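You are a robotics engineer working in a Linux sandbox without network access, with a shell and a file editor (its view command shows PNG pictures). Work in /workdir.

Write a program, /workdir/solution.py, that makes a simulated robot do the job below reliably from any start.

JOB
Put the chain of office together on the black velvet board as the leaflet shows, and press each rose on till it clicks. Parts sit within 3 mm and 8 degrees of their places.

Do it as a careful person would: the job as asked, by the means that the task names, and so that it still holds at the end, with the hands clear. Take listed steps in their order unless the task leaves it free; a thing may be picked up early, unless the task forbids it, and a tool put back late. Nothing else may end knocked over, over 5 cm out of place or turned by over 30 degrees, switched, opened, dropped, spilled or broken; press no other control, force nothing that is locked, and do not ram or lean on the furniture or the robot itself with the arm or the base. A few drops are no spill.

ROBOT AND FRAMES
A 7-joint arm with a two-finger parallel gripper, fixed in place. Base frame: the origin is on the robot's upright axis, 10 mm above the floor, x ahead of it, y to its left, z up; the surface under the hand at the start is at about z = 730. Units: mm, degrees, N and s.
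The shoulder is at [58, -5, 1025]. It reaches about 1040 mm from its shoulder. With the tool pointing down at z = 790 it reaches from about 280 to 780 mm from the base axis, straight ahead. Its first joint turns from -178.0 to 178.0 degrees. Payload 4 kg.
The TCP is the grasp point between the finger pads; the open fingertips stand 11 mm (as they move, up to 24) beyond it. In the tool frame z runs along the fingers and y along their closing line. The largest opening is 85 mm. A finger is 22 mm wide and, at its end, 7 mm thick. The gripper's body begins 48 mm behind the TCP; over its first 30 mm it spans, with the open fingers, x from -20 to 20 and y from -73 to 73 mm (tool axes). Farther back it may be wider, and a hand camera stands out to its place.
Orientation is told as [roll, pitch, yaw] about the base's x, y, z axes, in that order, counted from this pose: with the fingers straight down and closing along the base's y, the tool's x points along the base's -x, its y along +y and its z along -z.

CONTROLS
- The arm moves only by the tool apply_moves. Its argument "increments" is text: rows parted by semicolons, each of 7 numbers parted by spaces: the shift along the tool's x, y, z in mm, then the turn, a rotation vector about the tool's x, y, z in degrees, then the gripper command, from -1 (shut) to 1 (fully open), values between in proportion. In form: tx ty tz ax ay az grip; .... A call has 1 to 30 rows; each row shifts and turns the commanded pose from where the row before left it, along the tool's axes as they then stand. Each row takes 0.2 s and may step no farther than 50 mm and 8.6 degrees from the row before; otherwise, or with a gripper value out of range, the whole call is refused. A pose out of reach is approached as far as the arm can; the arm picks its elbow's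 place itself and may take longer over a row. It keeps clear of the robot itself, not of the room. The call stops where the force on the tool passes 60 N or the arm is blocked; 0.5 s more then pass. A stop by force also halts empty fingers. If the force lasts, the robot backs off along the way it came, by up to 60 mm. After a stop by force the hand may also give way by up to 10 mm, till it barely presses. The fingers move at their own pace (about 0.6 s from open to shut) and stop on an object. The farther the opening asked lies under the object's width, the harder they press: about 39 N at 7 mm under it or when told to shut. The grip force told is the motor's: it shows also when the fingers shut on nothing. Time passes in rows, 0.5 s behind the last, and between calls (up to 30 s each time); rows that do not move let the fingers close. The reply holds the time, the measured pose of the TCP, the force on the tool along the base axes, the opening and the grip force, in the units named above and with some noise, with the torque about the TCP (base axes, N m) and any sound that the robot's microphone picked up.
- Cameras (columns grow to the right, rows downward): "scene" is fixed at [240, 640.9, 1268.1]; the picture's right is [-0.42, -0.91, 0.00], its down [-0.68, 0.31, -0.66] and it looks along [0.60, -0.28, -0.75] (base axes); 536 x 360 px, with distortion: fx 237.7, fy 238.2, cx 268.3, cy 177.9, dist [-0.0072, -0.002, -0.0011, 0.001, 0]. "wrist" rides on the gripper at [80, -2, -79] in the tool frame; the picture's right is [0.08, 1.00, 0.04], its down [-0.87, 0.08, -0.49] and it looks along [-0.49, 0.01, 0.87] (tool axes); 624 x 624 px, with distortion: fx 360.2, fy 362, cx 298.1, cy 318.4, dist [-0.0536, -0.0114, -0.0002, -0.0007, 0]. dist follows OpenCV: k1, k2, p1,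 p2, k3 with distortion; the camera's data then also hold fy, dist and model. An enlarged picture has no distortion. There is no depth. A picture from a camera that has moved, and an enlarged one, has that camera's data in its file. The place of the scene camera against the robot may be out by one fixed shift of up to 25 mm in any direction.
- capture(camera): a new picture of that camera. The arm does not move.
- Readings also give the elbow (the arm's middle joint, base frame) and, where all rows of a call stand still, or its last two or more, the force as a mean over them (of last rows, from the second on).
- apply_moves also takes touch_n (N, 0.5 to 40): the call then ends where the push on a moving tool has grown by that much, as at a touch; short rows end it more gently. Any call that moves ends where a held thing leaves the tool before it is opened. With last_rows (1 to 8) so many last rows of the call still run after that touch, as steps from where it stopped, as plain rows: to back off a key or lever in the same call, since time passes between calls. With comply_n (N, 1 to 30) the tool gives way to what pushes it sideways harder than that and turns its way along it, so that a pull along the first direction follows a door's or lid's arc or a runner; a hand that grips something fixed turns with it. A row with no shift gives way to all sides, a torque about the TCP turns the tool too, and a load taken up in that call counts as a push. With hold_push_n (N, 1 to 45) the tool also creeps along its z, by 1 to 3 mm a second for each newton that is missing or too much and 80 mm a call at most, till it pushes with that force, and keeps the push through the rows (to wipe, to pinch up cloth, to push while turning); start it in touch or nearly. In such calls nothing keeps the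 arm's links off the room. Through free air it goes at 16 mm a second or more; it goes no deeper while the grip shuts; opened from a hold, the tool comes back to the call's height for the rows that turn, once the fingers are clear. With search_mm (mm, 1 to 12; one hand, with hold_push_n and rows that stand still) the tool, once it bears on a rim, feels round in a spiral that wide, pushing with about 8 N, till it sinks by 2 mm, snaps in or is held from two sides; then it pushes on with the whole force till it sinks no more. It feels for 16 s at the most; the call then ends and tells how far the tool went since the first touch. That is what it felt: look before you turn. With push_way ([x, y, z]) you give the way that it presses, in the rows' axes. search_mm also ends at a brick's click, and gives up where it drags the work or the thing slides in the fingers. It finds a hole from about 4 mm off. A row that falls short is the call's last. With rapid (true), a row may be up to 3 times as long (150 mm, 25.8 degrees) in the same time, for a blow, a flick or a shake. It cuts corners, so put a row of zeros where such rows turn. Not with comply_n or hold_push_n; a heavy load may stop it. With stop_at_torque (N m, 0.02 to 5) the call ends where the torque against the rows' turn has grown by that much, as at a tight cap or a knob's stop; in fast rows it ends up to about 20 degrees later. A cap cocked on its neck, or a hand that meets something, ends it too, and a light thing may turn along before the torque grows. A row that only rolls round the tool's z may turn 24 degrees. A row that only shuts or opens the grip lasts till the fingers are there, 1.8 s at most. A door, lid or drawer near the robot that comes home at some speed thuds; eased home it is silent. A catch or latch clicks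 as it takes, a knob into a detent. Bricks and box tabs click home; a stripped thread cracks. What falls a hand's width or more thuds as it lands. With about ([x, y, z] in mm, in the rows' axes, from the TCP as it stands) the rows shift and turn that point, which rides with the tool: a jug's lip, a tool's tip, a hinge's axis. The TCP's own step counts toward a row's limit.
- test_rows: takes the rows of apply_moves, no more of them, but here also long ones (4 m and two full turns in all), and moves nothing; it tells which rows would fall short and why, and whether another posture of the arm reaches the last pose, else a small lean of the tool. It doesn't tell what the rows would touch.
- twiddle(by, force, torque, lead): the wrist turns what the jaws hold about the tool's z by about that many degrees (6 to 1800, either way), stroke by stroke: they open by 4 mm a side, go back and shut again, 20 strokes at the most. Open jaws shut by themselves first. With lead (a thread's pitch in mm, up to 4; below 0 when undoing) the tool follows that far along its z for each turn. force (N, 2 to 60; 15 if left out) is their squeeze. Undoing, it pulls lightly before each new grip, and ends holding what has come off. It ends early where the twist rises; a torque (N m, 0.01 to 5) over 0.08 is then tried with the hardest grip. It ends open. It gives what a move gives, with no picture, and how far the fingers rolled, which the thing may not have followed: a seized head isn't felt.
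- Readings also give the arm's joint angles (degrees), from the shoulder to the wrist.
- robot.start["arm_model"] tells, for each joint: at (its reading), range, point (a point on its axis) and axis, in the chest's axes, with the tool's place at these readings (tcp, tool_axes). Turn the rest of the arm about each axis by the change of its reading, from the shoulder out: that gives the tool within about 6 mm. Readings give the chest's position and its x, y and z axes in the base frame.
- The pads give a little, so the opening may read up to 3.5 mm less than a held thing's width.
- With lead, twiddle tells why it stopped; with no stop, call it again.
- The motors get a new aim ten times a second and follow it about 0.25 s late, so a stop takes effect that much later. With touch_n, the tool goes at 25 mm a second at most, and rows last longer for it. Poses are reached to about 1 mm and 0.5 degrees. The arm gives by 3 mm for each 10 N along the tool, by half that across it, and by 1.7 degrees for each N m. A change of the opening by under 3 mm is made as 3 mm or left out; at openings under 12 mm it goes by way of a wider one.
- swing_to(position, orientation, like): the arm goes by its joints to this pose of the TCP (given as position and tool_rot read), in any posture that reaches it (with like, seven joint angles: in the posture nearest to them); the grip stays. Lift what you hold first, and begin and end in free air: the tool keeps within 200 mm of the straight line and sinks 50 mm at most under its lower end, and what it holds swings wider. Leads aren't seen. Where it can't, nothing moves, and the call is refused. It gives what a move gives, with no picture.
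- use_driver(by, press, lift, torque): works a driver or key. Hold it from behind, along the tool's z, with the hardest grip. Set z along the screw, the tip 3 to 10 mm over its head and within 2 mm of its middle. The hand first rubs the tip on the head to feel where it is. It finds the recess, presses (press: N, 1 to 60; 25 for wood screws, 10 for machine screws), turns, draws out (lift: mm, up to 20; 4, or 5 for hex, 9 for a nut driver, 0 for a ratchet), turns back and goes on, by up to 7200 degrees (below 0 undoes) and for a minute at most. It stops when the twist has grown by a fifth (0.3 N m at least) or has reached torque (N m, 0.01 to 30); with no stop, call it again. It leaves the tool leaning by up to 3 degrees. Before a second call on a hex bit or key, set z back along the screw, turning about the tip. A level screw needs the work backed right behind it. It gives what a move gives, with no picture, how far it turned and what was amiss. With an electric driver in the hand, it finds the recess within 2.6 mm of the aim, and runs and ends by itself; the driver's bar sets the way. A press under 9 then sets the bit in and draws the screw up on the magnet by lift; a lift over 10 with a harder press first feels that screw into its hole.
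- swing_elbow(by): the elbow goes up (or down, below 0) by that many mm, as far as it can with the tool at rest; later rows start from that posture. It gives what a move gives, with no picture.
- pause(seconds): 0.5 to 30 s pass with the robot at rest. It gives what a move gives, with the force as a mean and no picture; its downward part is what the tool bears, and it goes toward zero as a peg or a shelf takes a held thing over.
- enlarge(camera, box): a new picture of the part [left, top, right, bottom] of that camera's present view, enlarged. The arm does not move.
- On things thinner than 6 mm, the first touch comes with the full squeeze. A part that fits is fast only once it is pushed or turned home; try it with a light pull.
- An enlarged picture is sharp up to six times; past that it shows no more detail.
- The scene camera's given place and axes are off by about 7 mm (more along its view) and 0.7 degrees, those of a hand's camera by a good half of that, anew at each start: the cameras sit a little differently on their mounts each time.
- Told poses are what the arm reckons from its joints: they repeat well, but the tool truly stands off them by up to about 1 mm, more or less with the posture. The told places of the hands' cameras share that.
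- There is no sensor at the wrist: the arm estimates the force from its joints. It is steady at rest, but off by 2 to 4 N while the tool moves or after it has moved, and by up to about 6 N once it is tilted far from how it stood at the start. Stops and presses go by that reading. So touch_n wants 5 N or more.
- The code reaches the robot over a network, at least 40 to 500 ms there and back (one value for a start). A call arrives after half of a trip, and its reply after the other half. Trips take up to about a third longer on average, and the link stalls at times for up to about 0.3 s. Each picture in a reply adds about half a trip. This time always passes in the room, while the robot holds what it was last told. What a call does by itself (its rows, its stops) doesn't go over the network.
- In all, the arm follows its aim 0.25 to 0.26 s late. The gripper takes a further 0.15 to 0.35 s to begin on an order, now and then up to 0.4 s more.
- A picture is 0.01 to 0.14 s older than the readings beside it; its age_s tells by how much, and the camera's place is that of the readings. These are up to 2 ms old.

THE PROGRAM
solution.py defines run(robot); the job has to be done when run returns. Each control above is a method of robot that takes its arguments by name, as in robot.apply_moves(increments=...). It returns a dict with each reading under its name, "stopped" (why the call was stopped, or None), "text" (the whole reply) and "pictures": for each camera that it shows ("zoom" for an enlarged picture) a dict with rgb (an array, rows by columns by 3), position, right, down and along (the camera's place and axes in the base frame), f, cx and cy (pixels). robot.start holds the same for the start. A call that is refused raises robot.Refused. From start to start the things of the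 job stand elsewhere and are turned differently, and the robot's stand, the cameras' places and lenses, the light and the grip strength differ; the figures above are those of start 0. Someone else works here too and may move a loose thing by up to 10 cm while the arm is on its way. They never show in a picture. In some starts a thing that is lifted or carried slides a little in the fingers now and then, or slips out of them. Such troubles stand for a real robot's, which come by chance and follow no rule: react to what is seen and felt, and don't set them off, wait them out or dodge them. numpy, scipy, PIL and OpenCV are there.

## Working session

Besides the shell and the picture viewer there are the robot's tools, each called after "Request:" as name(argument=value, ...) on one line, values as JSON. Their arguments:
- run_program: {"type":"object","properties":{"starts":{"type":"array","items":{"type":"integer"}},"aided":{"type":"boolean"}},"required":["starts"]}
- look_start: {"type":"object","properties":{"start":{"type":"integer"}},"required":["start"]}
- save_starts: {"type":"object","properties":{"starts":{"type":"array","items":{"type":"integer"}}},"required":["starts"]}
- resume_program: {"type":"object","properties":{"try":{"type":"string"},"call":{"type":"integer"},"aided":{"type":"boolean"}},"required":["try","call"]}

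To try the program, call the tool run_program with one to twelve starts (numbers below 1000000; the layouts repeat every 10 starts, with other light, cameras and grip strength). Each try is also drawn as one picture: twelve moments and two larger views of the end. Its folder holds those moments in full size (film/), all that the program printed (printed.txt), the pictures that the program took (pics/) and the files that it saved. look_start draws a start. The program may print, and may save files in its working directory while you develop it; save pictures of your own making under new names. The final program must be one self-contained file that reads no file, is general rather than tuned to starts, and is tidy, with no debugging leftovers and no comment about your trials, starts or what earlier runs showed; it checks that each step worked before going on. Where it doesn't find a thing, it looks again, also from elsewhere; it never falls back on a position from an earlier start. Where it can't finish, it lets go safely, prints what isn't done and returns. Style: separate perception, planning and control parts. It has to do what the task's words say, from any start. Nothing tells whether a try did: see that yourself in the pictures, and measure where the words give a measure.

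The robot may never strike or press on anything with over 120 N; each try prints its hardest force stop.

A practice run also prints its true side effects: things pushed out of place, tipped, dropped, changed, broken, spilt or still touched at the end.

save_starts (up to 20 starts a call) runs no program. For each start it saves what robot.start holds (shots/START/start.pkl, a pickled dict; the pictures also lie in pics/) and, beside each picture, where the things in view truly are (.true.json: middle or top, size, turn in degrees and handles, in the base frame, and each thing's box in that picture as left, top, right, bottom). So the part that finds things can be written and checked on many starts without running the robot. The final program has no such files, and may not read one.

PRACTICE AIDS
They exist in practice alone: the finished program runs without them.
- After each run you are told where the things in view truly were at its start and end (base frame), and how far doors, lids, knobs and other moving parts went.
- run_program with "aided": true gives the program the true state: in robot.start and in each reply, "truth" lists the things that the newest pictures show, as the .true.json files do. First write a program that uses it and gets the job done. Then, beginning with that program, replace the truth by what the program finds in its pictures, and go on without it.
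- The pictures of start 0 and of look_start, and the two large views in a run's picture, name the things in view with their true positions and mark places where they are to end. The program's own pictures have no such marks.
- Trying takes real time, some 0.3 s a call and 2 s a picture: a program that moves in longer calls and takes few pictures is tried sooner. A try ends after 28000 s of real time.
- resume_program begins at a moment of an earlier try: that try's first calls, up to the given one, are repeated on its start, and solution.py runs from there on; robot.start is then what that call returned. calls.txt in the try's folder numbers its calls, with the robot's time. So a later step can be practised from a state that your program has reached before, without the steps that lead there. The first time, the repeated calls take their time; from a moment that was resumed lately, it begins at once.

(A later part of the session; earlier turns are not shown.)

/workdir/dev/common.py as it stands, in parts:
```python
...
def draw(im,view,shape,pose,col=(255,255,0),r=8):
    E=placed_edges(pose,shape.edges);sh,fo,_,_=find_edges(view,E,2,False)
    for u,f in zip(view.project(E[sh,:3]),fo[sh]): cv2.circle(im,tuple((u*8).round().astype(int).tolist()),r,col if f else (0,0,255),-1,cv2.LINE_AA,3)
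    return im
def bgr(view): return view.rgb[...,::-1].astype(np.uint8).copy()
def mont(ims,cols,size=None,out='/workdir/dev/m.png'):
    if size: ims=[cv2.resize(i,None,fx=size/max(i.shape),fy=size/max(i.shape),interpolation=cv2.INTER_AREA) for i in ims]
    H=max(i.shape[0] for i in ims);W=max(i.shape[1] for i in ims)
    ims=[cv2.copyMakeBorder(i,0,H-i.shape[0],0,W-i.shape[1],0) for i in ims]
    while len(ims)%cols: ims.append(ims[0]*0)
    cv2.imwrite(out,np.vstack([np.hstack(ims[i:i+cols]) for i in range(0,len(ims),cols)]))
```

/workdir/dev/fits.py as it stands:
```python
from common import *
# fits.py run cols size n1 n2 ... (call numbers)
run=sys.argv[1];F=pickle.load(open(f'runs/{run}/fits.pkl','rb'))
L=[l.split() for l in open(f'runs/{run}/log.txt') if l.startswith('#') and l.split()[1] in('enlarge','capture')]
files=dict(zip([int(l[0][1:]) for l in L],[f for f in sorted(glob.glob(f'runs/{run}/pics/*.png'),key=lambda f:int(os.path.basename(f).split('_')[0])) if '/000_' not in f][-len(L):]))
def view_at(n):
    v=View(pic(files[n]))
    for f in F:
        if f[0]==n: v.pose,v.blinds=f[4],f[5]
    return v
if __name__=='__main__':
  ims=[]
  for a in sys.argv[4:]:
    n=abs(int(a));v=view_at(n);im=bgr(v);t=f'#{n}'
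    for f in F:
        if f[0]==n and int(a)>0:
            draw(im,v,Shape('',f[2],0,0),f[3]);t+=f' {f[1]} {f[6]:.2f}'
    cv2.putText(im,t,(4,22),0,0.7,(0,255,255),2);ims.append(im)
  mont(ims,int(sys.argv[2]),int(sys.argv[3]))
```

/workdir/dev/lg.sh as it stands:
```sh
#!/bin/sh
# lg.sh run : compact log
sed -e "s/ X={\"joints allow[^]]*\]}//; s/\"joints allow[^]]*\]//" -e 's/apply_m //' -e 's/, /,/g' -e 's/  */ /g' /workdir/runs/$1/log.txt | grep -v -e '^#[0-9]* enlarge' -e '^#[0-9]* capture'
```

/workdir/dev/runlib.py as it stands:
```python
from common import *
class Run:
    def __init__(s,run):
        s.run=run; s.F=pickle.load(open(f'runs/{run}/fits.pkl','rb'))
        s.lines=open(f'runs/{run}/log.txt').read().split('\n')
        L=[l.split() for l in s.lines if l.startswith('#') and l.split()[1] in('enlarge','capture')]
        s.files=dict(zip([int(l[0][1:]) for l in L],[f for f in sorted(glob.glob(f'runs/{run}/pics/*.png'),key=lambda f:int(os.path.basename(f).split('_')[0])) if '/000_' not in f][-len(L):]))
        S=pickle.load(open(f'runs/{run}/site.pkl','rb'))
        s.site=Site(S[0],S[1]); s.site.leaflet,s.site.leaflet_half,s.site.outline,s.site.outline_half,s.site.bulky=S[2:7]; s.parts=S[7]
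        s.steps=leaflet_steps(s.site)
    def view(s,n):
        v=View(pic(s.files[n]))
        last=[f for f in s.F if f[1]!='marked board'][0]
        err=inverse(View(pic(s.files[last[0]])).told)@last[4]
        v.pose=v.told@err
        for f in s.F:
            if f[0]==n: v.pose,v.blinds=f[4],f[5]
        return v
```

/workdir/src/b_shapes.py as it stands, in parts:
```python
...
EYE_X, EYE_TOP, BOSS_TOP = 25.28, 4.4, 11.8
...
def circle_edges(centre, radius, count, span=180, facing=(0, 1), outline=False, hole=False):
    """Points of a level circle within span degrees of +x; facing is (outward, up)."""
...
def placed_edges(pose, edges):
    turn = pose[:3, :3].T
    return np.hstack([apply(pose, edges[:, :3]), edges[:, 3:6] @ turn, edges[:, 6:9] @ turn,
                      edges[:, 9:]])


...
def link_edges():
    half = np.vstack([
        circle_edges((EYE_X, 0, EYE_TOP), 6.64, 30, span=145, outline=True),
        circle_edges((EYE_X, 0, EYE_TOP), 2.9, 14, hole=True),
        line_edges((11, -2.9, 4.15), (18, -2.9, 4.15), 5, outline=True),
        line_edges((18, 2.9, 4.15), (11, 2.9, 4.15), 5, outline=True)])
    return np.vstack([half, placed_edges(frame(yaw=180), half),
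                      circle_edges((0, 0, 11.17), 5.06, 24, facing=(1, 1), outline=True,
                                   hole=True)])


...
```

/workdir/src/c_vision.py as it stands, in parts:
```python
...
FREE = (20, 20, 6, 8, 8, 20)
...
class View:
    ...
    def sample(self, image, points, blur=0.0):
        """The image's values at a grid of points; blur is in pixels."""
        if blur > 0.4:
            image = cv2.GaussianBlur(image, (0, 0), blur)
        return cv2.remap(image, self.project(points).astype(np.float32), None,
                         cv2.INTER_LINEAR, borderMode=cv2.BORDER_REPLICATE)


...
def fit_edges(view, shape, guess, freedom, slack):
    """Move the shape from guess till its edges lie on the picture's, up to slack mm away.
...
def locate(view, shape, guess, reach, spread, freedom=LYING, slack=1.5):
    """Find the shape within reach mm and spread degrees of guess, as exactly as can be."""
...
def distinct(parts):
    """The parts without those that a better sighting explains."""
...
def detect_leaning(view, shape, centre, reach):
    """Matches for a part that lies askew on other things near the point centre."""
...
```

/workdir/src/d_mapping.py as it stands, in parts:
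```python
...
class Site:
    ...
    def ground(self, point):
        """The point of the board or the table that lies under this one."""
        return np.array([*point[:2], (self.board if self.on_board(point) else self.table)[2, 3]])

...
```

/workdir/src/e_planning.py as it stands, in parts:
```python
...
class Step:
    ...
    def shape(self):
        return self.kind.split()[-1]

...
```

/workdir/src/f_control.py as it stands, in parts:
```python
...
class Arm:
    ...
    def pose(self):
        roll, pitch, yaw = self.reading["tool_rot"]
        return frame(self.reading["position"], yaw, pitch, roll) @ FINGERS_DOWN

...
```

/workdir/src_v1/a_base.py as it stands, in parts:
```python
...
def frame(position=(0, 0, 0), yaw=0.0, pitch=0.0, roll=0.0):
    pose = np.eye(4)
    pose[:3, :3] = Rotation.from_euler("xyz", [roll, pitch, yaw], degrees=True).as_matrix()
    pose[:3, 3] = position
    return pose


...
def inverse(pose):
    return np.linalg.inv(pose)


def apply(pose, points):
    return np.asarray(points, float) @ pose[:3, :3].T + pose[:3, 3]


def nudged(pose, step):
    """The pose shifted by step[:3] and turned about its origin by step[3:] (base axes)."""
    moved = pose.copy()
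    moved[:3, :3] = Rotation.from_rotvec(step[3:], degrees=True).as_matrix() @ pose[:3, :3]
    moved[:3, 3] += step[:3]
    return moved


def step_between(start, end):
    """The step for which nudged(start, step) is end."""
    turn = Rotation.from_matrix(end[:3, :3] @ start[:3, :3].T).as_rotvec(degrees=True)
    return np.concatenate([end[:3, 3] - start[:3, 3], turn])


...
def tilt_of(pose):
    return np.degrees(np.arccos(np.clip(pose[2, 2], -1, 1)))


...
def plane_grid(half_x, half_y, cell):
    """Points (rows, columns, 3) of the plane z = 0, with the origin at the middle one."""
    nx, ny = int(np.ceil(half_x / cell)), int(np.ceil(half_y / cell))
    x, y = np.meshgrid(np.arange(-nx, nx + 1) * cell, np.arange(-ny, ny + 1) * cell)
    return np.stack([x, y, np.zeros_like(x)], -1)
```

Request:
run_program(starts=[31,34,36,37,38,39])

```text
start 31: the program ran to its end; ended at 729 s after 361 calls; force stops 0; side effects: none; picture: runs/012_start31/film.png
truly, at the start (base frame, mm): gilt back plate middle [516.0, 536.0, 754.0], turned 54.0 degrees; gilt back plate middle [468.0, 623.0, 754.0], turned 84.0 degrees; pendant plate middle [651.0, 591.0, 754.0], turned -31.0 degrees; gilt back plate middle [385.0, 426.0, 754.0], turned -122.0 degrees; gilt back plate middle [663.0, -126.0, 754.0], turned 19.0 degrees; gilt link middle [574.0, -336.0, 749.0], turned 53.0 degrees; gilt link middle [599.0, -207.0, 749.0], turned -44.0 degrees; gilt link middle [770.0, -188.0, 749.0], turned 164.0 degrees; gilt link middle [501.0, -285.0, 749.0], turned 90.0 degrees; red enamel rose middle [505.0, -150.0, 751.0], turned 7.0 degrees; white enamel rose middle [387.0, 53.0, 751.0], turned -69.0 degrees; red enamel rose middle [364.0, 154.0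, 751.0], turned 150.0 degrees; white enamel rose middle [565.0, 402.0, 751.0], turned -29.0 degrees; red enamel rose middle [682.0, -268.0, 751.0], turned -171.0 degrees; chain leaflet middle [758.0, 205.0, 878.0], turned -81.0 degrees
truly, at the end (base frame, mm): gilt back plate middle [568.0, 50.0, 767.0], turned -56.0 degrees; gilt back plate middle [631.0, -12.0, 767.0], turned -32.0 degrees; pendant plate middle [496.0, 125.0, 767.0], turned -80.0 degrees; gilt back plate middle [577.0, 299.0, 767.0], turned -128.0 degrees; gilt back plate middle [539.0, 220.0, 767.0], turned -104.0 degrees; gilt link middle [555.0, 260.0, 770.0], turned -116.0 degrees; gilt link middle [548.0, 89.0, 770.0], turned 112.0 degrees; gilt link middle [597.0, 17.0, 770.0], turned 136.0 degrees; gilt link middle [533.0, 175.0, 770.0], turned -93.0 degrees; red enamel rose middle [535.0, 131.0, 777.0], turned -9.0 degrees; white enamel rose middle [568.0, 50.0, 777.0], turned -128.0 degrees; red enamel rose middle [577.0, 299.0, 777.0], turned 88.0 degrees; white enamel rose middle [539.0, 220.0, 777.0], turned -33.0 degrees; red enamel rose middle [631.0, -12.0, 777.0], turned 40.0 degrees; chain leaflet middle [758.0, 205.0, 878.0], turned -81.0 degrees
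Trying the red rose on plate 1 again: it slipped out of the fingers.
The chain is put together, and every rose has clicked.

start 34: the program ran to its end; ended at 1068 s after 490 calls; force stops 0; side effects: none; picture: runs/012_start34/film.png
truly, at the start (base frame, mm): gilt back plate middle [668.0, 203.0, 745.0], turned -155.0 degrees; gilt back plate middle [185.0, 666.0, 745.0], turned -97.0 degrees; pendant plate middle [-47.0, 660.0, 745.0], turned -148.0 degrees; gilt back plate middle [679.0, 91.0, 745.0], turned 126.0 degrees; gilt back plate middle [127.0, 845.0, 745.0], turned 34.0 degrees; gilt link middle [614.0, 91.0, 740.0], turned -88.0 degrees; gilt link middle [591.0, -4.0, 740.0], turned -68.0 degrees; gilt link middle [580.0, 284.0, 740.0], turned 2.0 degrees; gilt link middle [475.0, 168.0, 740.0], turned -173.0 degrees; red enamel rose middle [126.0, 451.0, 742.0], turned -38.0 degrees; white enamel rose middle [99.0, 722.0, 742.0], turned -137.0 degrees; red enamel rose middle [532.0, 455.0, 742.0], turned -9.0 degrees; white enamel rose middle [346.0, 212.0, 742.0], turned -70.0 degrees; red enamel rose middle [494.0, 231.0, 742.0], turned -86.0 degrees; wig dryer door middle [871.0, -290.0, 1156.0], turned to 0.0 degrees (shut 0.0, open 115.0)
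truly, at the end (base frame, mm): gilt back plate middle [412.0, 415.0, 757.0], turned 156.0 degrees; gilt back plate middle [291.0, 620.0, 757.0], turned -95.0 degrees; pendant plate middle [316.0, 438.0, 757.0], turned -47.0 degrees; gilt back plate middle [301.0, 536.0, 757.0], turned -71.0 degrees; gilt back plate middle [494.0, 398.0, 757.0], turned 1.0 degrees; gilt link middle [373.0, 435.0, 771.0], turned -36.0 degrees; gilt link middle [292.0, 578.0, 760.0], turned -84.0 degrees; gilt link middle [319.0, 498.0, 760.0], turned -59.0 degrees; gilt link middle [375.0, 437.0, 760.0], turned 145.0 degrees; red enamel rose middle [126.0, 451.0, 742.0], turned -38.0 degrees; white enamel rose middle [99.0, 722.0, 742.0], turned -137.0 degrees; red enamel rose middle [532.0, 455.0, 742.0], turned -9.0 degrees; white enamel rose middle [346.0, 212.0, 742.0], turned -70.0 degrees; red enamel rose middle [494.0, 231.0, 742.0], turned -86.0 degrees; chain leaflet middle [545.0, 648.0, 876.0], turned -47.0 degrees
truly, parts that move: wig dryer door turns from 0 (shut) to 115 (open) degrees: 0 at the start, 0 to 0 on the way, 0 at the end
Trying the pendant in nest 3 again: it isn't where it was.
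Trying the plate in nest 2 again: it slipped out of the fingers.
Trying the plate in nest 4 again: it slipped out of the fingers.
Trying the link between plates 2 and 3 again: it slipped out of the fingers.
Trying the link between plates 3 and 4 again: it slipped out of the fingers.
Trying the link between plates 3 and 4 again: it doesn't sit right.
Trying the link between plates 3 and 4 again: it doesn't sit right.
Trying the link between plates 3 and 4 again: it doesn't sit right.
Trying the link between plates 3 and 4 again: it doesn't sit right.
Stopped, since no link was found. Not done: link between plates 4 and 5, red rose on plate 1, red rose on plate 3, red rose on plate 5, white rose on plate 2, white rose on plate 4.

start 36: the program ran to its end; ended at 556 s after 337 calls; force stops 0; side effects: none; picture: runs/012_start36/film.png
truly, at the start (base frame, mm): gilt back plate middle [741.0, 38.0, 756.0], turned 125.0 degrees; gilt back plate middle [333.0, -709.0, 756.0], turned 5.0 degrees; pendant plate middle [559.0, 57.0, 756.0], turned -18.0 degrees; gilt back plate middle [168.0, -796.0, 756.0], turned -41.0 degrees; gilt back plate middle [525.0, -84.0, 756.0], turned 104.0 degrees; gilt link middle [140.0, -543.0, 751.0], turned 14.0 degrees; gilt link middle [174.0, -616.0, 751.0], turned 134.0 degrees; gilt link middle [326.0, -561.0, 751.0], turned -30.0 degrees; red enamel rose middle [213.0, -496.0, 753.0], turned -168.0 degrees; white enamel rose middle [357.0, -629.0, 753.0], turned -107.0 degrees; red enamel rose middle [70.0, -636.0, 753.0], turned -113.0 degrees; white enamel rose middle [626.0, -138.0, 753.0], turned -94.0 degrees; red enamel rose middle [355.0, -197.0, 753.0], turned 12.0 degrees
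truly, at the end (base frame, mm): gilt back plate middle [499.0, -279.0, 768.0], turned -150.0 degrees; gilt back plate middle [402.0, -409.0, 768.0], turned 78.0 degrees; pendant plate middle [407.0, -311.0, 768.0], turned -127.0 degrees; gilt back plate middle [401.0, -492.0, 768.0], turned -78.0 degrees; gilt back plate middle [578.0, -254.0, 768.0], turned -175.0 degrees; gilt link middle [398.0, -450.0, 771.0], turned 89.0 degrees; gilt link middle [417.0, -370.0, 771.0], turned -115.0 degrees; gilt link middle [537.0, -263.0, 771.0], turned -162.0 degrees; gilt link middle [465.0, -303.0, 771.0], turned 41.0 degrees; red enamel rose middle [401.0, -492.0, 777.0], turned -150.0 degrees; white enamel rose middle [402.0, -409.0, 777.0], turned -103.0 degrees; red enamel rose middle [578.0, -254.0, 777.0], turned 114.0 degrees; white enamel rose middle [499.0, -279.0, 777.0], turned -151.0 degrees; red enamel rose middle [437.0, -333.0, 777.0], turned 90.0 degrees; chain leaflet middle [666.0, -410.0, 870.0], turned -125.0 degrees
Trying the pendant in nest 3 again: it isn't where it was.
The chain is put together, and every rose has clicked.

start 37: the program ran to its end; ended at 551 s after 365 calls; force stops 0; side effects: none; picture: runs/012_start37/film.png
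truly, at the start (base frame, mm): gilt back plate middle [482.0, 295.0, 744.0], turned -176.0 degrees; gilt back plate middle [597.0, -153.0, 744.0], turned 66.0 degrees; pendant plate middle [625.0, 439.0, 744.0], turned -83.0 degrees; gilt back plate middle [475.0, 216.0, 744.0], turned 145.0 degrees; gilt back plate middle [790.0, -265.0, 744.0], turned 129.0 degrees; gilt link middle [457.0, 118.0, 740.0], turned -177.0 degrees; gilt link middle [480.0, -57.0, 740.0], turned -24.0 degrees; gilt link middle [696.0, -127.0, 740.0], turned -39.0 degrees; gilt link middle [450.0, -242.0, 740.0], turned 106.0 degrees; red enamel rose middle [766.0, 128.0, 741.0], turned -98.0 degrees; white enamel rose middle [583.0, -256.0, 741.0], turned 176.0 degrees; red enamel rose middle [475.0, 424.0, 741.0], turned -173.0 degrees; white enamel rose middle [788.0, 460.0, 741.0], turned 27.0 degrees; red enamel rose middle [682.0, -267.0, 741.0], turned -79.0 degrees
truly, at the end (base frame, mm): gilt back plate middle [702.0, 313.0, 756.0], turned -139.0 degrees; gilt back plate middle [650.0, 88.0, 756.0], turned -67.0 degrees; pendant plate middle [598.0, 169.0, 756.0], turned -91.0 degrees; gilt back plate middle [653.0, 248.0, 756.0], turned -115.0 degrees; gilt back plate middle [696.0, 20.0, 756.0], turned 137.0 degrees; gilt link middle [670.0, 52.0, 759.0], turned 125.0 degrees; gilt link middle [639.0, 127.0, 759.0], turned 101.0 degrees; gilt link middle [640.0, 209.0, 759.0], turned 77.0 degrees; gilt link middle [675.0, 282.0, 759.0], turned -127.0 degrees; red enamel rose middle [696.0, 20.0, 766.0], turned -43.0 degrees; white enamel rose middle [653.0, 248.0, 766.0], turned -115.0 degrees; red enamel rose middle [634.0, 168.0, 766.0], turned -163.0 degrees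; white enamel rose middle [650.0, 88.0, 766.0], turned 5.0 degrees; red enamel rose middle [702.0, 313.0, 766.0], turned -139.0 degrees; chain leaflet middle [908.0, 162.0, 877.0], turned -91.0 degrees
Trying the pendant in nest 3 again: it isn't where it was.
Trying the red rose on plate 1 again: it slipped out of the fingers.
The chain is put together, and every rose has clicked.

start 38: the program ran to its end; ended at 598 s after 345 calls; force stops 0; side effects: none; picture: runs/012_start38/film.png
truly, at the start (base frame, mm): gilt back plate middle [181.0, 570.0, 743.0], turned 177.0 degrees; gilt back plate middle [731.0, 240.0, 743.0], turned 62.0 degrees; pendant plate middle [269.0, 869.0, 743.0], turned 161.0 degrees; gilt back plate middle [251.0, 305.0, 743.0], turned 108.0 degrees; gilt back plate middle [584.0, 52.0, 743.0], turned -116.0 degrees; gilt link middle [530.0, 227.0, 739.0], turned 90.0 degrees; gilt link middle [571.0, -68.0, 739.0], turned -170.0 degrees; gilt link middle [748.0, 367.0, 739.0], turned 92.0 degrees; gilt link middle [627.0, 138.0, 739.0], turned -32.0 degrees; red enamel rose middle [508.0, 453.0, 741.0], turned 123.0 degrees; white enamel rose middle [263.0, 639.0, 741.0], turned 125.0 degrees; red enamel rose middle [473.0, 170.0, 741.0], turned -179.0 degrees; white enamel rose middle [597.0, 301.0, 741.0], turned 8.0 degrees; red enamel rose middle [174.0, 748.0, 741.0], turned 148.0 degrees
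truly, at the end (base frame, mm): gilt back plate middle [500.0, 332.0, 755.0], turned 170.0 degrees; gilt back plate middle [428.0, 360.0, 755.0], turned -33.0 degrees; pendant plate middle [343.0, 396.0, 755.0], turned -57.0 degrees; gilt back plate middle [345.0, 488.0, 755.0], turned 99.0 degrees; gilt back plate middle [350.0, 566.0, 755.0], turned 75.0 degrees; gilt link middle [399.0, 385.0, 758.0], turned -45.0 degrees; gilt link middle [356.0, 450.0, 758.0], turned 111.0 degrees; gilt link middle [463.0, 343.0, 758.0], turned -21.0 degrees; gilt link middle [344.0, 527.0, 758.0], turned 86.0 degrees; red enamel rose middle [373.0, 415.0, 764.0], turned -129.0 degrees; white enamel rose middle [345.0, 488.0, 764.0], turned 135.0 degrees; red enamel rose middle [350.0, 566.0, 764.0], turned -178.0 degrees; white enamel rose middle [428.0, 360.0, 764.0], turned 39.0 degrees; red enamel rose middle [500.0, 332.0, 764.0], turned -153.0 degrees; chain leaflet middle [589.0, 584.0, 864.0], turned -59.0 degrees
Trying the red rose on plate 1 again: it isn't where it was.
The chain is put together, and every rose has clicked.

start 39: the program ran to its end; ended at 1 s after 1 calls; force stops 0; side effects: none; picture: runs/012_start39/film.png
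truly, at the start (base frame, mm): gilt back plate middle [113.0, 499.0, 756.0], turned 135.0 degrees; gilt back plate middle [160.0, 562.0, 756.0], turned 160.0 degrees; pendant plate middle [132.0, 673.0, 756.0], turned -40.0 degrees; gilt back plate middle [22.0, 675.0, 756.0], turned 29.0 degrees; gilt back plate middle [318.0, 824.0, 756.0], turned -62.0 degrees; gilt link middle [559.0, 53.0, 751.0], turned 177.0 degrees; gilt link middle [451.0, 150.0, 751.0], turned -91.0 degrees; gilt link middle [783.0, 421.0, 751.0], turned 112.0 degrees; gilt link middle [804.0, 176.0, 751.0], turned 16.0 degrees; red enamel rose middle [292.0, 295.0, 753.0], turned 180.0 degrees; white enamel rose middle [532.0, 223.0, 753.0], turned 27.0 degrees; red enamel rose middle [645.0, 189.0, 753.0], turned 68.0 degrees; white enamel rose middle [562.0, -55.0, 753.0], turned 148.0 degrees; red enamel rose middle [627.0, 332.0, 753.0], turned 120.0 degrees
truly, at the end (base frame, mm): gilt back plate middle [113.0, 499.0, 756.0], turned 135.0 degrees; gilt back plate middle [160.0, 562.0, 756.0], turned 160.0 degrees; pendant plate middle [132.0, 673.0, 756.0], turned -40.0 degrees; gilt back plate middle [22.0, 675.0, 756.0], turned 29.0 degrees; gilt back plate middle [318.0, 824.0, 756.0], turned -62.0 degrees; gilt link middle [559.0, 53.0, 751.0], turned 177.0 degrees; gilt link middle [451.0, 150.0, 751.0], turned -91.0 degrees; gilt link middle [783.0, 421.0, 751.0], turned 112.0 degrees; gilt link middle [804.0, 176.0, 751.0], turned 16.0 degrees; red enamel rose middle [292.0, 295.0, 753.0], turned 180.0 degrees; white enamel rose middle [532.0, 223.0, 753.0], turned 27.0 degrees; red enamel rose middle [645.0, 189.0, 753.0], turned 68.0 degrees; white enamel rose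 middle [562.0, -55.0, 753.0], turned 148.0 degrees; red enamel rose middle [627.0, 332.0, 753.0], turned 120.0 degrees
Stopped, since it found no way there; nothing moved. Not done: the whole chain.
```

```bash
cd /workdir; cat runs/012_start39/log.txt | cut -c1-330; ls runs/012_start39/pics; sh dev/lg.sh 012_start34 | awk '/PLAN link between plates 3/{c++} c>=1&&c<3' | cut -c1-170 | head -64; grep END runs/012_*/log.txt | cut -c1-150
```

```text
   REFUSED swing_to {'position': array([ 272.,  339., 1080.]), 'orientation': array([   0.,   25., -122.]), 'like': array([ 58.,  -5.,   0., 110.,   0.,  50.,  -0.])} it found no way there; nothing moved
   END real 1.130 cpu 0.834 {}
000_scene.json
000_scene.png
000_wrist.json
000_wrist.png
 PLAN link between plates 3 and 4 cost=0 final=True from=[475. 168. 735.] across=90 cy=0 lean=0 twist=-14->-90 (0.0s)
#235 n=12 d=[298.7 192.9 5.6] g=27.5 -> t=415.6 p=[473.7,167.6,812.0] r=[0.0,-0.1,-172.3] F=[1.4,-2.0,-0.8] w=28.1/0.0 q=[16,36,-8,104,8,40,-21]
 locate link s=0.86 [475.45 168.15 734.59] yaw=7.5 d= [ 0.79 -0.35 0.02 0.49 -0.37 -0.11]
#237 n=2 d=[ 1.8 -0.3 34.4] g=27.5 -> t=416.9 p=[474.9,168.7,777.3] r=[0.1,-0.1,-172.5] F=[1.4,-0.2,-0.5] w=28.1/0.1 q=[17,41,-7,105,8,35,-22]
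#238 n=5 d=[ 0.5 0.6 13.7] g=27.5 {'touch_n': 7.0} -> t=418.5 p=[475.5,169.1,764.3] r=[0.1,0.0,-172.5] F=[0.6,-0.8,0.4] w=28.1/0.1 q=[17,42,-7,106,8,33,-22]
#239 n=1 d=[0. 0. 0.] g=0.0 -> t=419.8 p=[475.4,169.0,764.1] r=[0.1,-0.1,-172.5] F=[0.9,-0.8,0.1] w=16.0/37.2 q=[17,42,-7,106,8,33,-22]
#240 n=5 d=[ -0.1 0.9 -48.3] g=0.0 -> t=421.4 p=[476.1,167.4,813.2] r=[0.1,-0.1,-172.5] F=[0.3,-0.2,-0.7] w=16.0/37.0 q=[16,37,-8,104,7,40,-21]
#241 n=10 d=[-195.9 -208.9 0.7] g=0.0 -> t=424.1 p=[324.2,417.8,812.2] r=[-0.2,0.0,144.8] F=[-0.5,0.6,-0.5] w=16.0/37.1 q=[61,40,5,95,-5,45,-89]
 locate link s=0.67 [325.53 417.22 782.15] yaw=-35.1 d= [ 1.69 -0.15 -0.2 -1.08 -0.69 -0.04]
 locate pegs s=0.59 [375.82 436.33 754.35] yaw=-35.1 d= [ 0.37 0.14 0.03 -0.03 -0.03 0.3 ]
#243 n=7 d=[ 31.2 -44.5 19.1] g=0.0 -> t=427.1 p=[375.2,436.3,793.8] r=[-0.7,-1.3,144.5] F=[0.8,-0.2,0.8] w=0.0/28.9 q=[56,46,4,87,-6,47,-84] STOP=row 7: the held thing l
 SETBACK it slipped out of the fingers
#244 n=1 d=[0. 0. 0.] g=6.0 -> t=428.3 p=[375.2,436.3,793.9] r=[-0.7,-1.3,144.5] F=[0.8,0.0,0.6] w=6.1/0.1 q=[56,46,4,87,-6,47,-84]
#245 n=2 d=[ -0.3 -0.2 -13.2] g=6.0 -> t=429.3 p=[375.3,436.3,806.7] r=[-0.7,-1.3,144.5] F=[0.8,-0.6,-0.6] w=6.1/0.1 q=[56,45,4,86,-6,48,-84]
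#246 n=14 d=[ -22.6 47.9 -123.2] g=6.0 -> t=432.9 p=[341.3,378.1,925.0] r=[0.2,15.0,-126.0] F=[0.9,0.0,-0.6] w=6.1/0.1 q=[39,22,-19,108,13,37,-11]
 detect [('pendant',344,463,748,0.7),('red rose',530,455,738,0.84),('plate',494,399,748,0.8),('plate',301,536,747,0.77),('plate',411,415,749,0.73),('link',424,305,749,0.7
 leaning []
#248 n=9 d=[-2.8 70.3 61.5] g=6.0 -> t=455.1 p=[417.9,386.3,865.5] r=[0.1,15.2,-55.6] F=[1.0,0.5,-1.5] w=6.1/0.0 q=[13,47,-45,87,20,54,66]
#249 swing_e {'by': 200} -> t=457.1 p=[417.0,386.5,864.7] r=[0.1,15.1,-55.8] F=[1.5,0.5,-0.8] w=6.1/0.1 q=[29,40,-15,88,-7,52,88] X={'out of reach,approached as far as th
 detect [('pendant',344,463,747,0.7),('plate',494,399,747,0.79),('plate',411,415,749,0.72)]
 leaning []
#251 n=18 d=[ -2.2 -93.7 -0.9] g=6.0 -> t=478.1 p=[312.3,448.3,865.6] r=[-0.2,14.8,164.0] F=[0.7,-2.2,-0.6] w=6.1/0.1 q=[98,44,49,92,-22,53,-63]
#252 swing_e {'by': 200} -> t=480.2 p=[312.2,448.4,865.3] r=[-0.1,14.8,164.1] F=[1.1,-0.9,-1.7] w=6.1/0.0 q=[78,38,15,92,8,50,-88] X={'out of reach,approached as far as t
 detect [('pendant',344,463,747,0.66),('plate',301,535,747,0.76),('plate',411,415,748,0.73)]
 leaning []
 seated link s=0.93 d= [ 0.19 0.17 -0.49 0.15 -0.19 0.3 ]
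 seated plate s=0.81 d= [ 0.21 -0.26 0.72 0.03 0.14 0.95]
 PLAN link between plates 3 and 4 cost=0 final=True from=[424. 305. 749.] across=90 cy=0 lean=0 twist=-7->-90 (0.0s)
#256 n=8 d=[ 86.5 148.7 68.6] g=27.5 -> t=499.8 p=[424.4,304.6,812.9] r=[0.0,-0.1,-147.6] F=[0.7,0.4,-1.2] w=28.1/0.1 q=[33,39,-10,98,9,43,-15]
 locate link s=0.80 [425.11 303.17 747.18] yaw=33.1 d= [ 0.62 -1.85 -1.76 0.14 -0.36 0.65]
#258 n=2 d=[-0.1 1.6 23.1] g=27.5 -> t=501.1 p=[424.7,302.3,789.7] r=[0.1,-0.1,-147.2] F=[-0.8,0.4,-0.5] w=28.1/0.1 q=[34,42,-9,100,10,40,-15]
#259 n=5 d=[ 0.8 -0.5 13.9] g=27.5 {'touch_n': 7.0} -> t=502.7 p=[425.3,303.7,775.6] r=[0.0,-0.1,-146.7] F=[0.0,0.5,0.8] w=28.1/0.1 q=[34,43,-9,100,10,38,-15]
#260 n=1 d=[0. 0. 0.] g=0.0 -> t=504.0 p=[425.3,303.6,775.7] r=[0.0,-0.1,-146.7] F=[-0.3,0.6,0.9] w=16.0/37.3 q=[34,43,-9,100,10,38,-15]
#261 n=4 d=[ -0.4 0.3 -36.7] g=0.0 -> t=505.4 p=[425.0,303.4,812.4] r=[0.0,0.1,-146.7] F=[1.4,0.9,-0.6] w=16.0/37.2 q=[33,39,-10,99,9,43,-14]
#262 n=9 d=[ -90.2 -112.2 -0.1] g=0.0 -> t=507.8 p=[324.2,418.0,812.0] r=[-0.2,0.0,144.6] F=[-0.1,0.1,1.0] w=16.0/36.2 q=[64,40,10,95,-9,45,-85]
 locate link s=0.71 [325.01 418.2 784.09] yaw=-35.3 d= [ 0.75 -0.13 1.47 0.03 -0.85 0.23]
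 locate pegs s=0.52 [376.05 436.19 754.42] yaw=-35.3 d= [ 0.6 -0.01 0.1 -0.02 -0.06 0.11]
#264 n=7 d=[ 32. -45.2 21. ] g=0.0 -> t=510.6 p=[376.8,436.3,794.6] r=[0.6,-0.6,144.7] F=[-1.7,-2.0,6.2] w=16.0/37.2 q=[59,47,9,85,-10,50,-81]
 locate link s=0.78 [376.07 436.56 765.69] yaw=-35.3 d= [-0.88 0.44 -1.07 -0.24 0.02 -0.11]
#266 n=1 d=[0.5 0.3 2.7] g=0.0 -> t=511.6 p=[377.0,436.1,794.7] r=[0.3,-1.0,144.7] F=[-3.0,-1.8,10.0] w=16.0/36.2 q=[59,47,9,85,-10,49,-81]
#267 n=11 d=[ 0.5 0.2 16.3] g=0.0 {'touch_n': 7.0} -> t=513.2 p=[377.3,436.0,794.5] r=[0.0,-0.9,144.7] F=[-1.4,-0.6,0.0] w=16.0/37.0 q=[59,47,9,86,-10,49,-81] STOP=row 5:
 down [ 0.26 0.25 11.09 0.26 -0.18 -0.07] in hand [-0.61 -0.05 0.47 0.32 -0.9 -0.08]
#268 n=5 d=[0. 0. 0.] g=0.0 {'hold_push_n': 8,'push_way': [0.01570731731182068,-0.0,0.9998766324816605],'search_mm': 2.5} -> t=530.5 p=[376.6,434.1,794.4] r=[-0.1,-0.8,14
#269 n=1 d=[-0. -0. -1.6] g=0.0 -> t=531.3 p=[375.3,434.3,794.5] r=[-0.4,-0.8,144.5] F=[1.0,-1.1,4.5] w=16.0/36.5 q=[59,46,10,87,-10,48,-81]
 searched [-1.74 -1.45 11.09 0.53 -0.49 -0.27]
#270 n=1 d=[0. 0. 0.] g=22.0 -> t=532.9 p=[375.0,434.4,794.5] r=[-0.4,-0.8,144.5] F=[-0.2,-0.8,-1.3] w=22.0/0.0 q=[59,46,10,87,-10,48,-81]
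#271 n=2 d=[ -0.2 -0.1 -12.6] g=22.0 -> t=533.9 p=[372.8,434.1,803.2] r=[0.3,-0.7,144.5] F=[0.8,1.4,-1.7] w=22.0/0.0 q=[59,46,10,86,-10,50,-81]
#272 n=2 d=[-14.5 20.5 -9.7] g=22.0 -> t=535.0 p=[349.4,425.6,814.0] r=[0.2,-0.7,144.5] F=[1.1,-1.8,-1.8] w=22.0/0.1 q=[61,42,10,90,-10,48,-83]
 seated link s=0.39 d= [ 1.01 -0.09 -0.59 5.63 -5.5 -0.34]
#274 n=12 d=[ 5.5 22.4 -42.6] g=22.0 -> t=538.3 p=[358.5,401.2,855.5] r=[-0.2,-0.2,-125.7] F=[1.0,0.0,-1.0] w=22.0/0.0 q=[44,38,-14,91,11,53,-8]
 seated link s=0.40 d= [ 0.18 0.54 0.38 2.68 5.15 -1.64]
#276 n=9 d=[ 9.3 40.7 -1.2] g=22.0 -> t=541.1 p=[403.0,408.0,856.3] r=[0.2,0.0,-56.1] F=[-0.8,1.3,0.1] w=22.0/0.1 q=[32,45,-32,83,26,59,54]
 seated link s=0.43 d= [-0.07 0.78 -0.6 1.43 -3.36 -0.4 ]
#278 n=18 d=[ -5.2 -56.4 -0.4] g=22.0 -> t=545.6 p=[337.2,440.3,856.1] r=[0.3,-0.1,163.9] F=[2.0,-1.1,-0.3] w=22.0/0.1 q=[61,39,5,87,-4,55,-71]
 seated link s=0.45 d= [ 0.41 0.25 0.79 -0.11 -0.54 -0.13]
 SETBACK it doesn't sit right
#280 n=1 d=[0. 0. 0.] g=28.0 -> t=546.9 p=[336.9,440.5,855.9] r=[0.4,-0.1,164.1] F=[1.9,-1.3,-0.9] w=28.1/0.1 q=[61,39,5,86,-4,55,-70]
#281 n=11 d=[ -3.6 57.6 -71.1] g=28.0 -> t=549.9 p=[341.4,378.3,925.7] r=[-0.1,15.5,-125.8] F=[-1.2,-0.6,-1.4] w=28.1/0.0 q=[42,21,-14,108,9,36,-7]
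 detect [('pendant',344,464,748,0.7),('red rose',530,455,738,0.83),('plate',493,399,748,0.8),('plate',301,536,748,0.75),('plate',411,415,749,0.7)]
 leaning [('link',374,435,765,3,0.61)]
#283 n=4 d=[ 38.1 -74. 76.3] g=28.0 -> t=571.2 p=[306.2,460.6,855.2] r=[0.1,-0.4,-117.8] F=[-0.8,-1.1,-0.5] w=28.1/0.1 q=[53,41,-14,86,12,55,-9]
 seated link s=0.91 d= [ 0.22 0.42 -0.34 0.18 -0.32 0.23]
 seated plate s=0.72 d= [ 0.43 0.08 0.48 -0. 0.22 0.75]
runs/012_start31/log.txt:   END real 782.660 cpu 61.421 {'swing_to': 3, 'capture': 15, 'apply_moves': 591, 'enlarge': 98, 'swing_elbow': 3}
runs/012_start34/log.txt:   END real 1197.424 cpu 297.845 {'swing_to': 3, 'capture': 12, 'apply_moves': 726, 'enlarge': 136, 'swing_elbow': 6}
runs/012_start36/log.txt:   END real 565.928 cpu 59.829 {'swing_to': 2, 'capture': 16, 'apply_moves': 380, 'enlarge': 90, 'swing_elbow': 7}
runs/012_start37/log.txt:   END real 602.006 cpu 61.779 {'swing_to': 3, 'capture': 11, 'apply_moves': 435, 'enlarge': 73, 'swing_elbow': 1}
runs/012_start38/log.txt:   END real 621.607 cpu 54.704 {'swing_to': 3, 'capture': 13, 'apply_moves': 445, 'enlarge': 83, 'swing_elbow': 10}
runs/012_start39/log.txt:   END real 1.130 cpu 0.834 {}
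```

```bash
cd /workdir && python dev/fits.py 012_start34 3 560 242 -247 -250 263 -273 -282
```

```text
(no output)
```

View /workdir/dev/m.png

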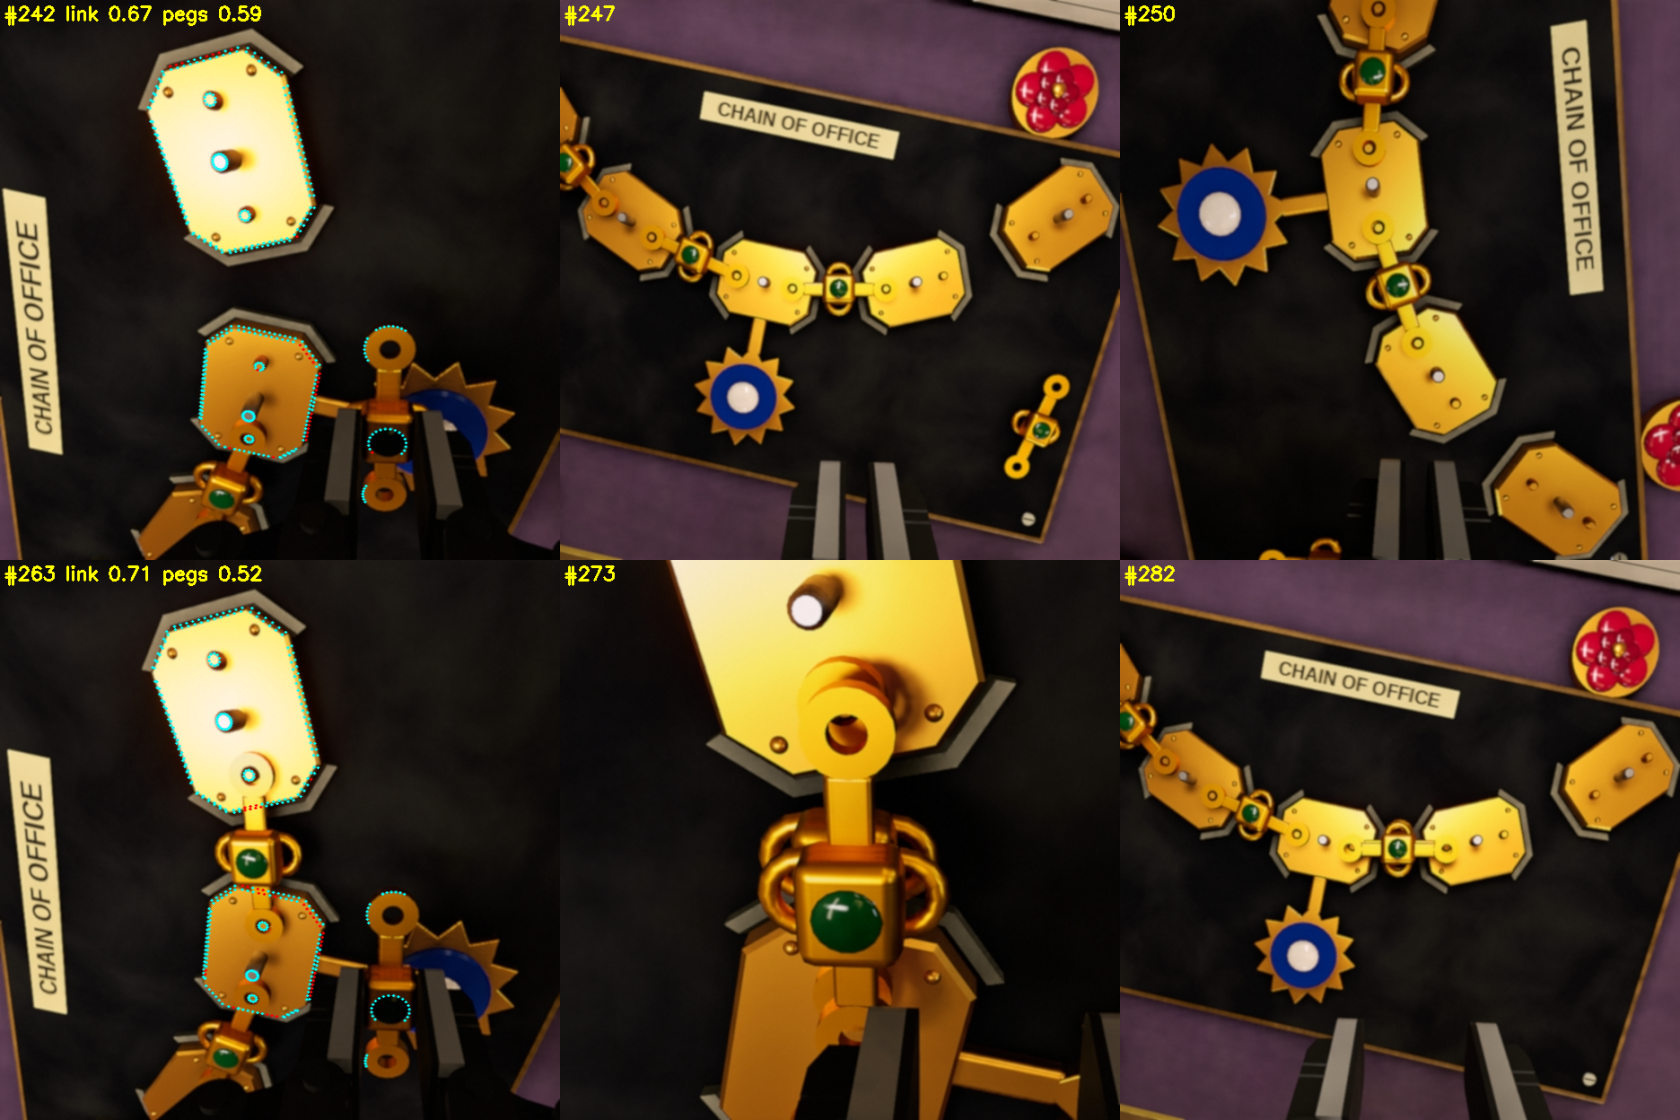

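```bash
cd /workdir && cat > dev/t9.py <<'E'
from runlib import *
ims=[]
for run,n in (('012_start34',257),('012_start34',236),('012_start36',None),('012_start37',None)):
    R=Run(run)
    if n is None:
        n=[f[0] for f in R.F if f[1]=='link'][-1]
    v=R.view(n);f=[f for f in R.F if f[0]==n][0];s=R.site.scale
    g=plane_grid(34,17,0.08)
    im=v.sample(v.rgb,apply(f[3],s*(g+(0,0,2.2))))[...,::-1].astype(np.uint8).copy()
    for x in range(-30,31,5): cv2.line(im,(int((x+34)/0.08),0),(int((x+34)/0.08),im.shape[0]),(120,120,0),1)
    for y in range(-15,16,5): cv2.line(im,(0,int((y+17.04)/0.08)),(im.shape[1],int((y+17.04)/0.08)),(120,120,0),1)
    print(apply(inverse(f[3]),v.pose[:3,3]))
    ims.append(im)
mont(ims,2)
E
python dev/t9.py
```

```text
[ 82.34   4.39 148.37]
[ 80.33   5.75 160.05]
[ 49.27 -48.03 189.67]
[-63.01  54.1  187.04]
```

View /workdir/dev/m.png

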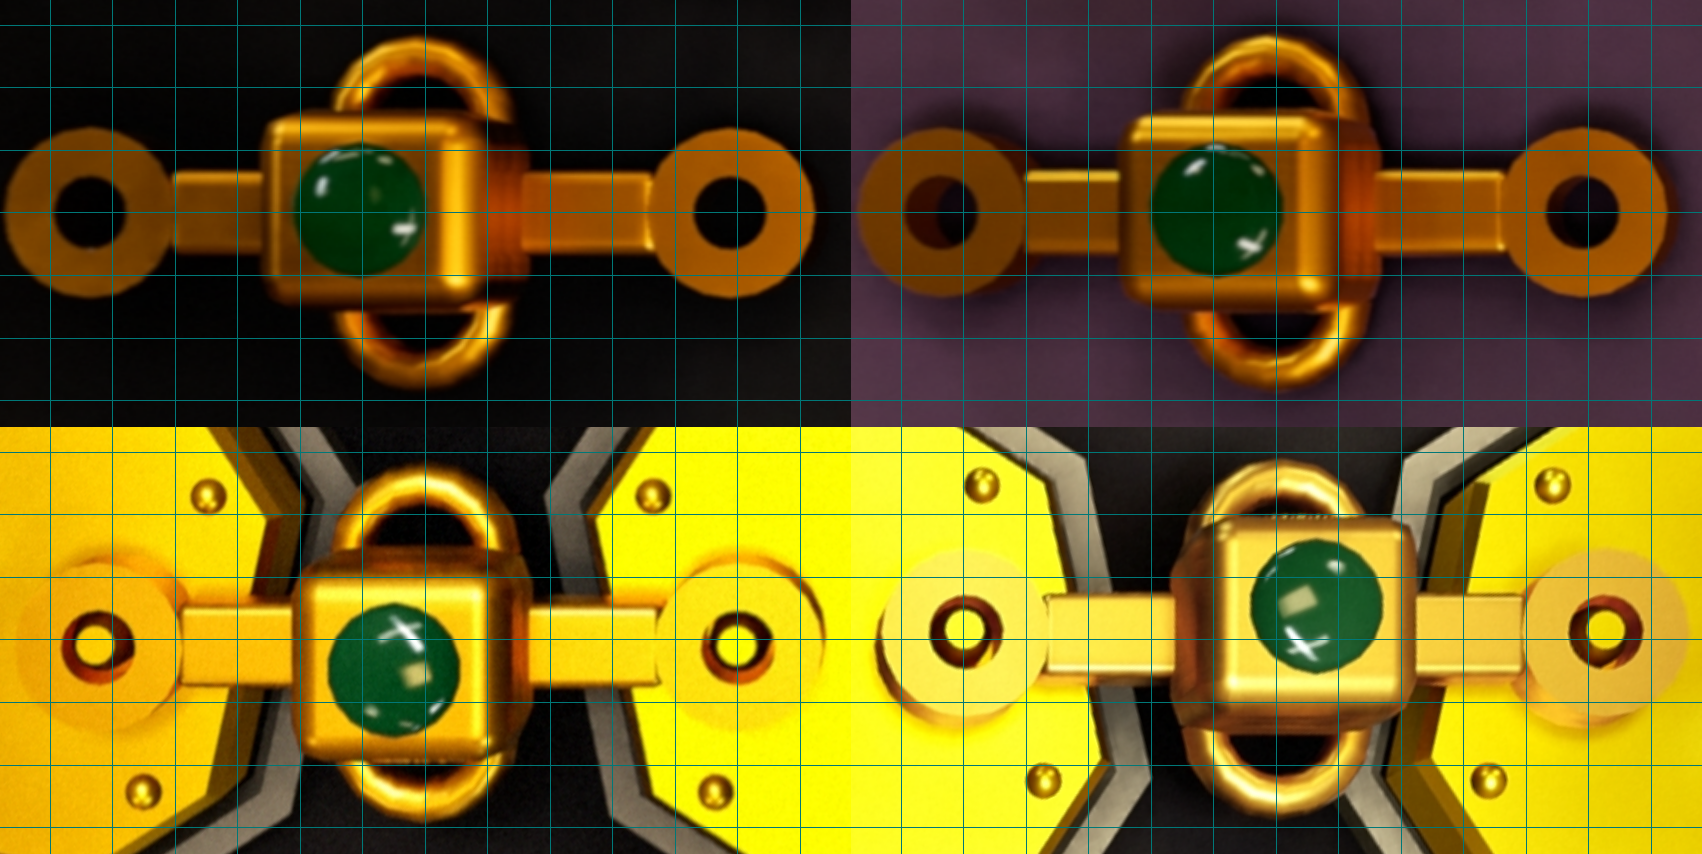

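```bash
cd /workdir && cat > dev/ed.py <<'E'
def sub(path, old, new, count=1):
    path={'A':'src/a_base.py','B':'src/b_shapes.py','V':'src/c_vision.py','M':'src/d_mapping.py','P':'src/e_planning.py','C':'src/f_control.py'}.get(path,path)
    s=open(path).read()
    assert s.count(old)>=1, (path, old)
    open(path,'w').write(s.replace(old,new,count))
def between(path, a, b, new):
    path={'A':'src/a_base.py','B':'src/b_shapes.py','V':'src/c_vision.py','M':'src/d_mapping.py','P':'src/e_planning.py','C':'src/f_control.py'}.get(path,path)
    s=open(path).read(); i=s.index(a); j=s.index(b,i) if b else len(s)
    open(path,'w').write(s[:i]+new+s[j:])
E
python - <<'E'
import sys; sys.path.insert(0,'dev')
from ed import *
sub('B','''    half = np.vstack([
        circle_edges((EYE_X, 0, EYE_TOP), 6.64, 30, span=145, outline=True),
        circle_edges((EYE_X, 0, EYE_TOP), 2.9, 14, hole=True),
''','''    loop = np.vstack([
        circle_edges((6.7, 0, 2.6), 7.15, 16, span=62, outline=True),
        circle_edges((6.7, 0, 2.6), 4.5, 6, span=45, facing=(1, 0.6), outline=True, hole=True)])
    half = np.vstack([
        placed_edges(frame(yaw=90), loop),
        circle_edges((EYE_X, 0, EYE_TOP), 6.64, 26, span=145, outline=True),
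        circle_edges((EYE_X, 0, EYE_TOP), 2.9, 14, outline=True, hole=True),
''')
E
cat > dev/t10.py <<'E'
from runlib import *
# refit every link fit with the new model
for run in ('012_start34','012_start36','012_start38'):
    R=Run(run);out=[]
    for f in R.F:
        if f[1]=='link' and f[6]>0.55:
            v=R.view(f[0]);a=locate(v,R.site.shapes['link'],nudged(f[3],np.array([3,2,0,0,0,4.])),8,8,FREE)
            e=step_between(f[3],a.pose);out.append((f[6],a.score,np.hypot(*e[:2]),e[2],np.hypot(*e[3:5]),abs(e[5])))
    v=np.array(out);print(run,len(v),'min',v.min(0),'med',np.median(v,0),'max',v.max(0))
R=Run('012_start34')
for n in (247,250,253,282):
    v=R.view(n);t=time.time()
    r=detect_leaning(v,R.site.shapes['link'],R.site.ground(np.array([375,436,0])),90)
    print(n,[(p.pose[:3,3].round().tolist(),round(tilt_of(p.pose)),round(float(p.score),2)) for p in distinct(r)],time.time()-t)
E
python dev/t10.py
```

```text
012_start34 39 min [ 0.56  0.27  0.01 -0.48  0.02  0.  ] med [0.77 0.74 0.09 0.   0.31 0.02] max [ 0.95  0.95  7.41  1.95  9.01 14.96]
012_start36 22 min [ 0.6   0.34  0.   -1.87  0.07  0.  ] med [ 0.82  0.75  0.07 -0.03  0.22  0.01] max [ 0.94  0.9   7.96  5.89  7.11 13.39]
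012_start38 22 min [ 0.69  0.36  0.02 -4.85  0.01  0.  ] med [ 0.87  0.78  0.07 -0.03  0.37  0.02] max [0.96 0.88 3.29 1.32 1.26 1.14]
247 [([318.0, 499.0, 750.0], 3, 0.77), ([376.0, 436.0, 754.0], 3, 0.66)] 2.602074384689331
250 [([319.0, 499.0, 752.0], 1, 0.71), ([376.0, 436.0, 753.0], 1, 0.66)] 2.4728410243988037
253 [([319.0, 499.0, 751.0], 2, 0.75), ([375.0, 436.0, 753.0], 2, 0.68)] 2.5973706245422363
282 [([318.0, 500.0, 750.0], 3, 0.76), ([374.0, 435.0, 764.0], 3, 0.66)] 2.6979193687438965
```

```bash
cd /workdir && cat > dev/t10.py <<'E'
from runlib import *
ims=[]
for run in ('012_start34','012_start36','012_start38'):
    R=Run(run)
    for f in R.F:
        if f[1]=='link' and f[6]>0.55:
            v=R.view(f[0]);sh=R.site.shapes['link'];a=locate(v,sh,nudged(f[3],np.array([3,2,0,0,0,4.])),8,8,FREE)
            e=step_between(f[3],a.pose)
            if np.hypot(*e[:2])>1 or a.score<0.55:
                print(run,f[0],round(f[6],2),round(a.score,2),e,'direct',fit_edges(v,sh,f[3],FREE,1.5).score);ims.append(draw(bgr(v),v,sh,a.pose))
mont(ims[:12],4,400)
E
python dev/t10.py
```

```text
012_start34 196 0.58 0.51 [ 6.5   1.73  0.89 -0.53 -2.09 14.39] direct 0.376984126984127
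012_start34 226 0.61 0.27 [ 7.39  0.49  1.95  0.35  6.43 14.96] direct 0.376984126984127
012_start34 242 0.67 0.54 [-0.01  0.22 -0.48  0.71 -0.75 -0.12] direct 0.5357142857142857
012_start34 349 0.56 0.46 [ 2.4   3.16  0.17  6.78 -5.93  7.11] direct 0.45634920634920634
012_start34 394 0.59 0.58 [-1.27  0.26  0.55  0.26  3.11 -0.54] direct 0.6774193548387096
012_start36 157 0.71 0.38 [ 1.43 -5.14 -1.32  6.33  3.24 13.39] direct 0.5555555555555556
012_start36 173 0.6 0.34 [ 5.99  5.25  5.89  1.64 -3.98  3.46] direct 0.0
012_start36 222 0.68 0.44 [ 2.95  1.   -1.87  0.92 -1.84 -6.06] direct 0.5357142857142857
012_start38 168 0.69 0.36 [-0.93  3.15 -4.85 -0.69 -1.06  1.14] direct 0.39682539682539686
012_start38 186 0.71 0.5 [-0.08  0.03 -0.04  0.1   0.4  -0.08] direct 0.5158730158730159
012_start38 216 0.71 0.5 [ 0.03 -0.02 -0.04 -0.22  0.06  0.09] direct 0.4761904761904762
```

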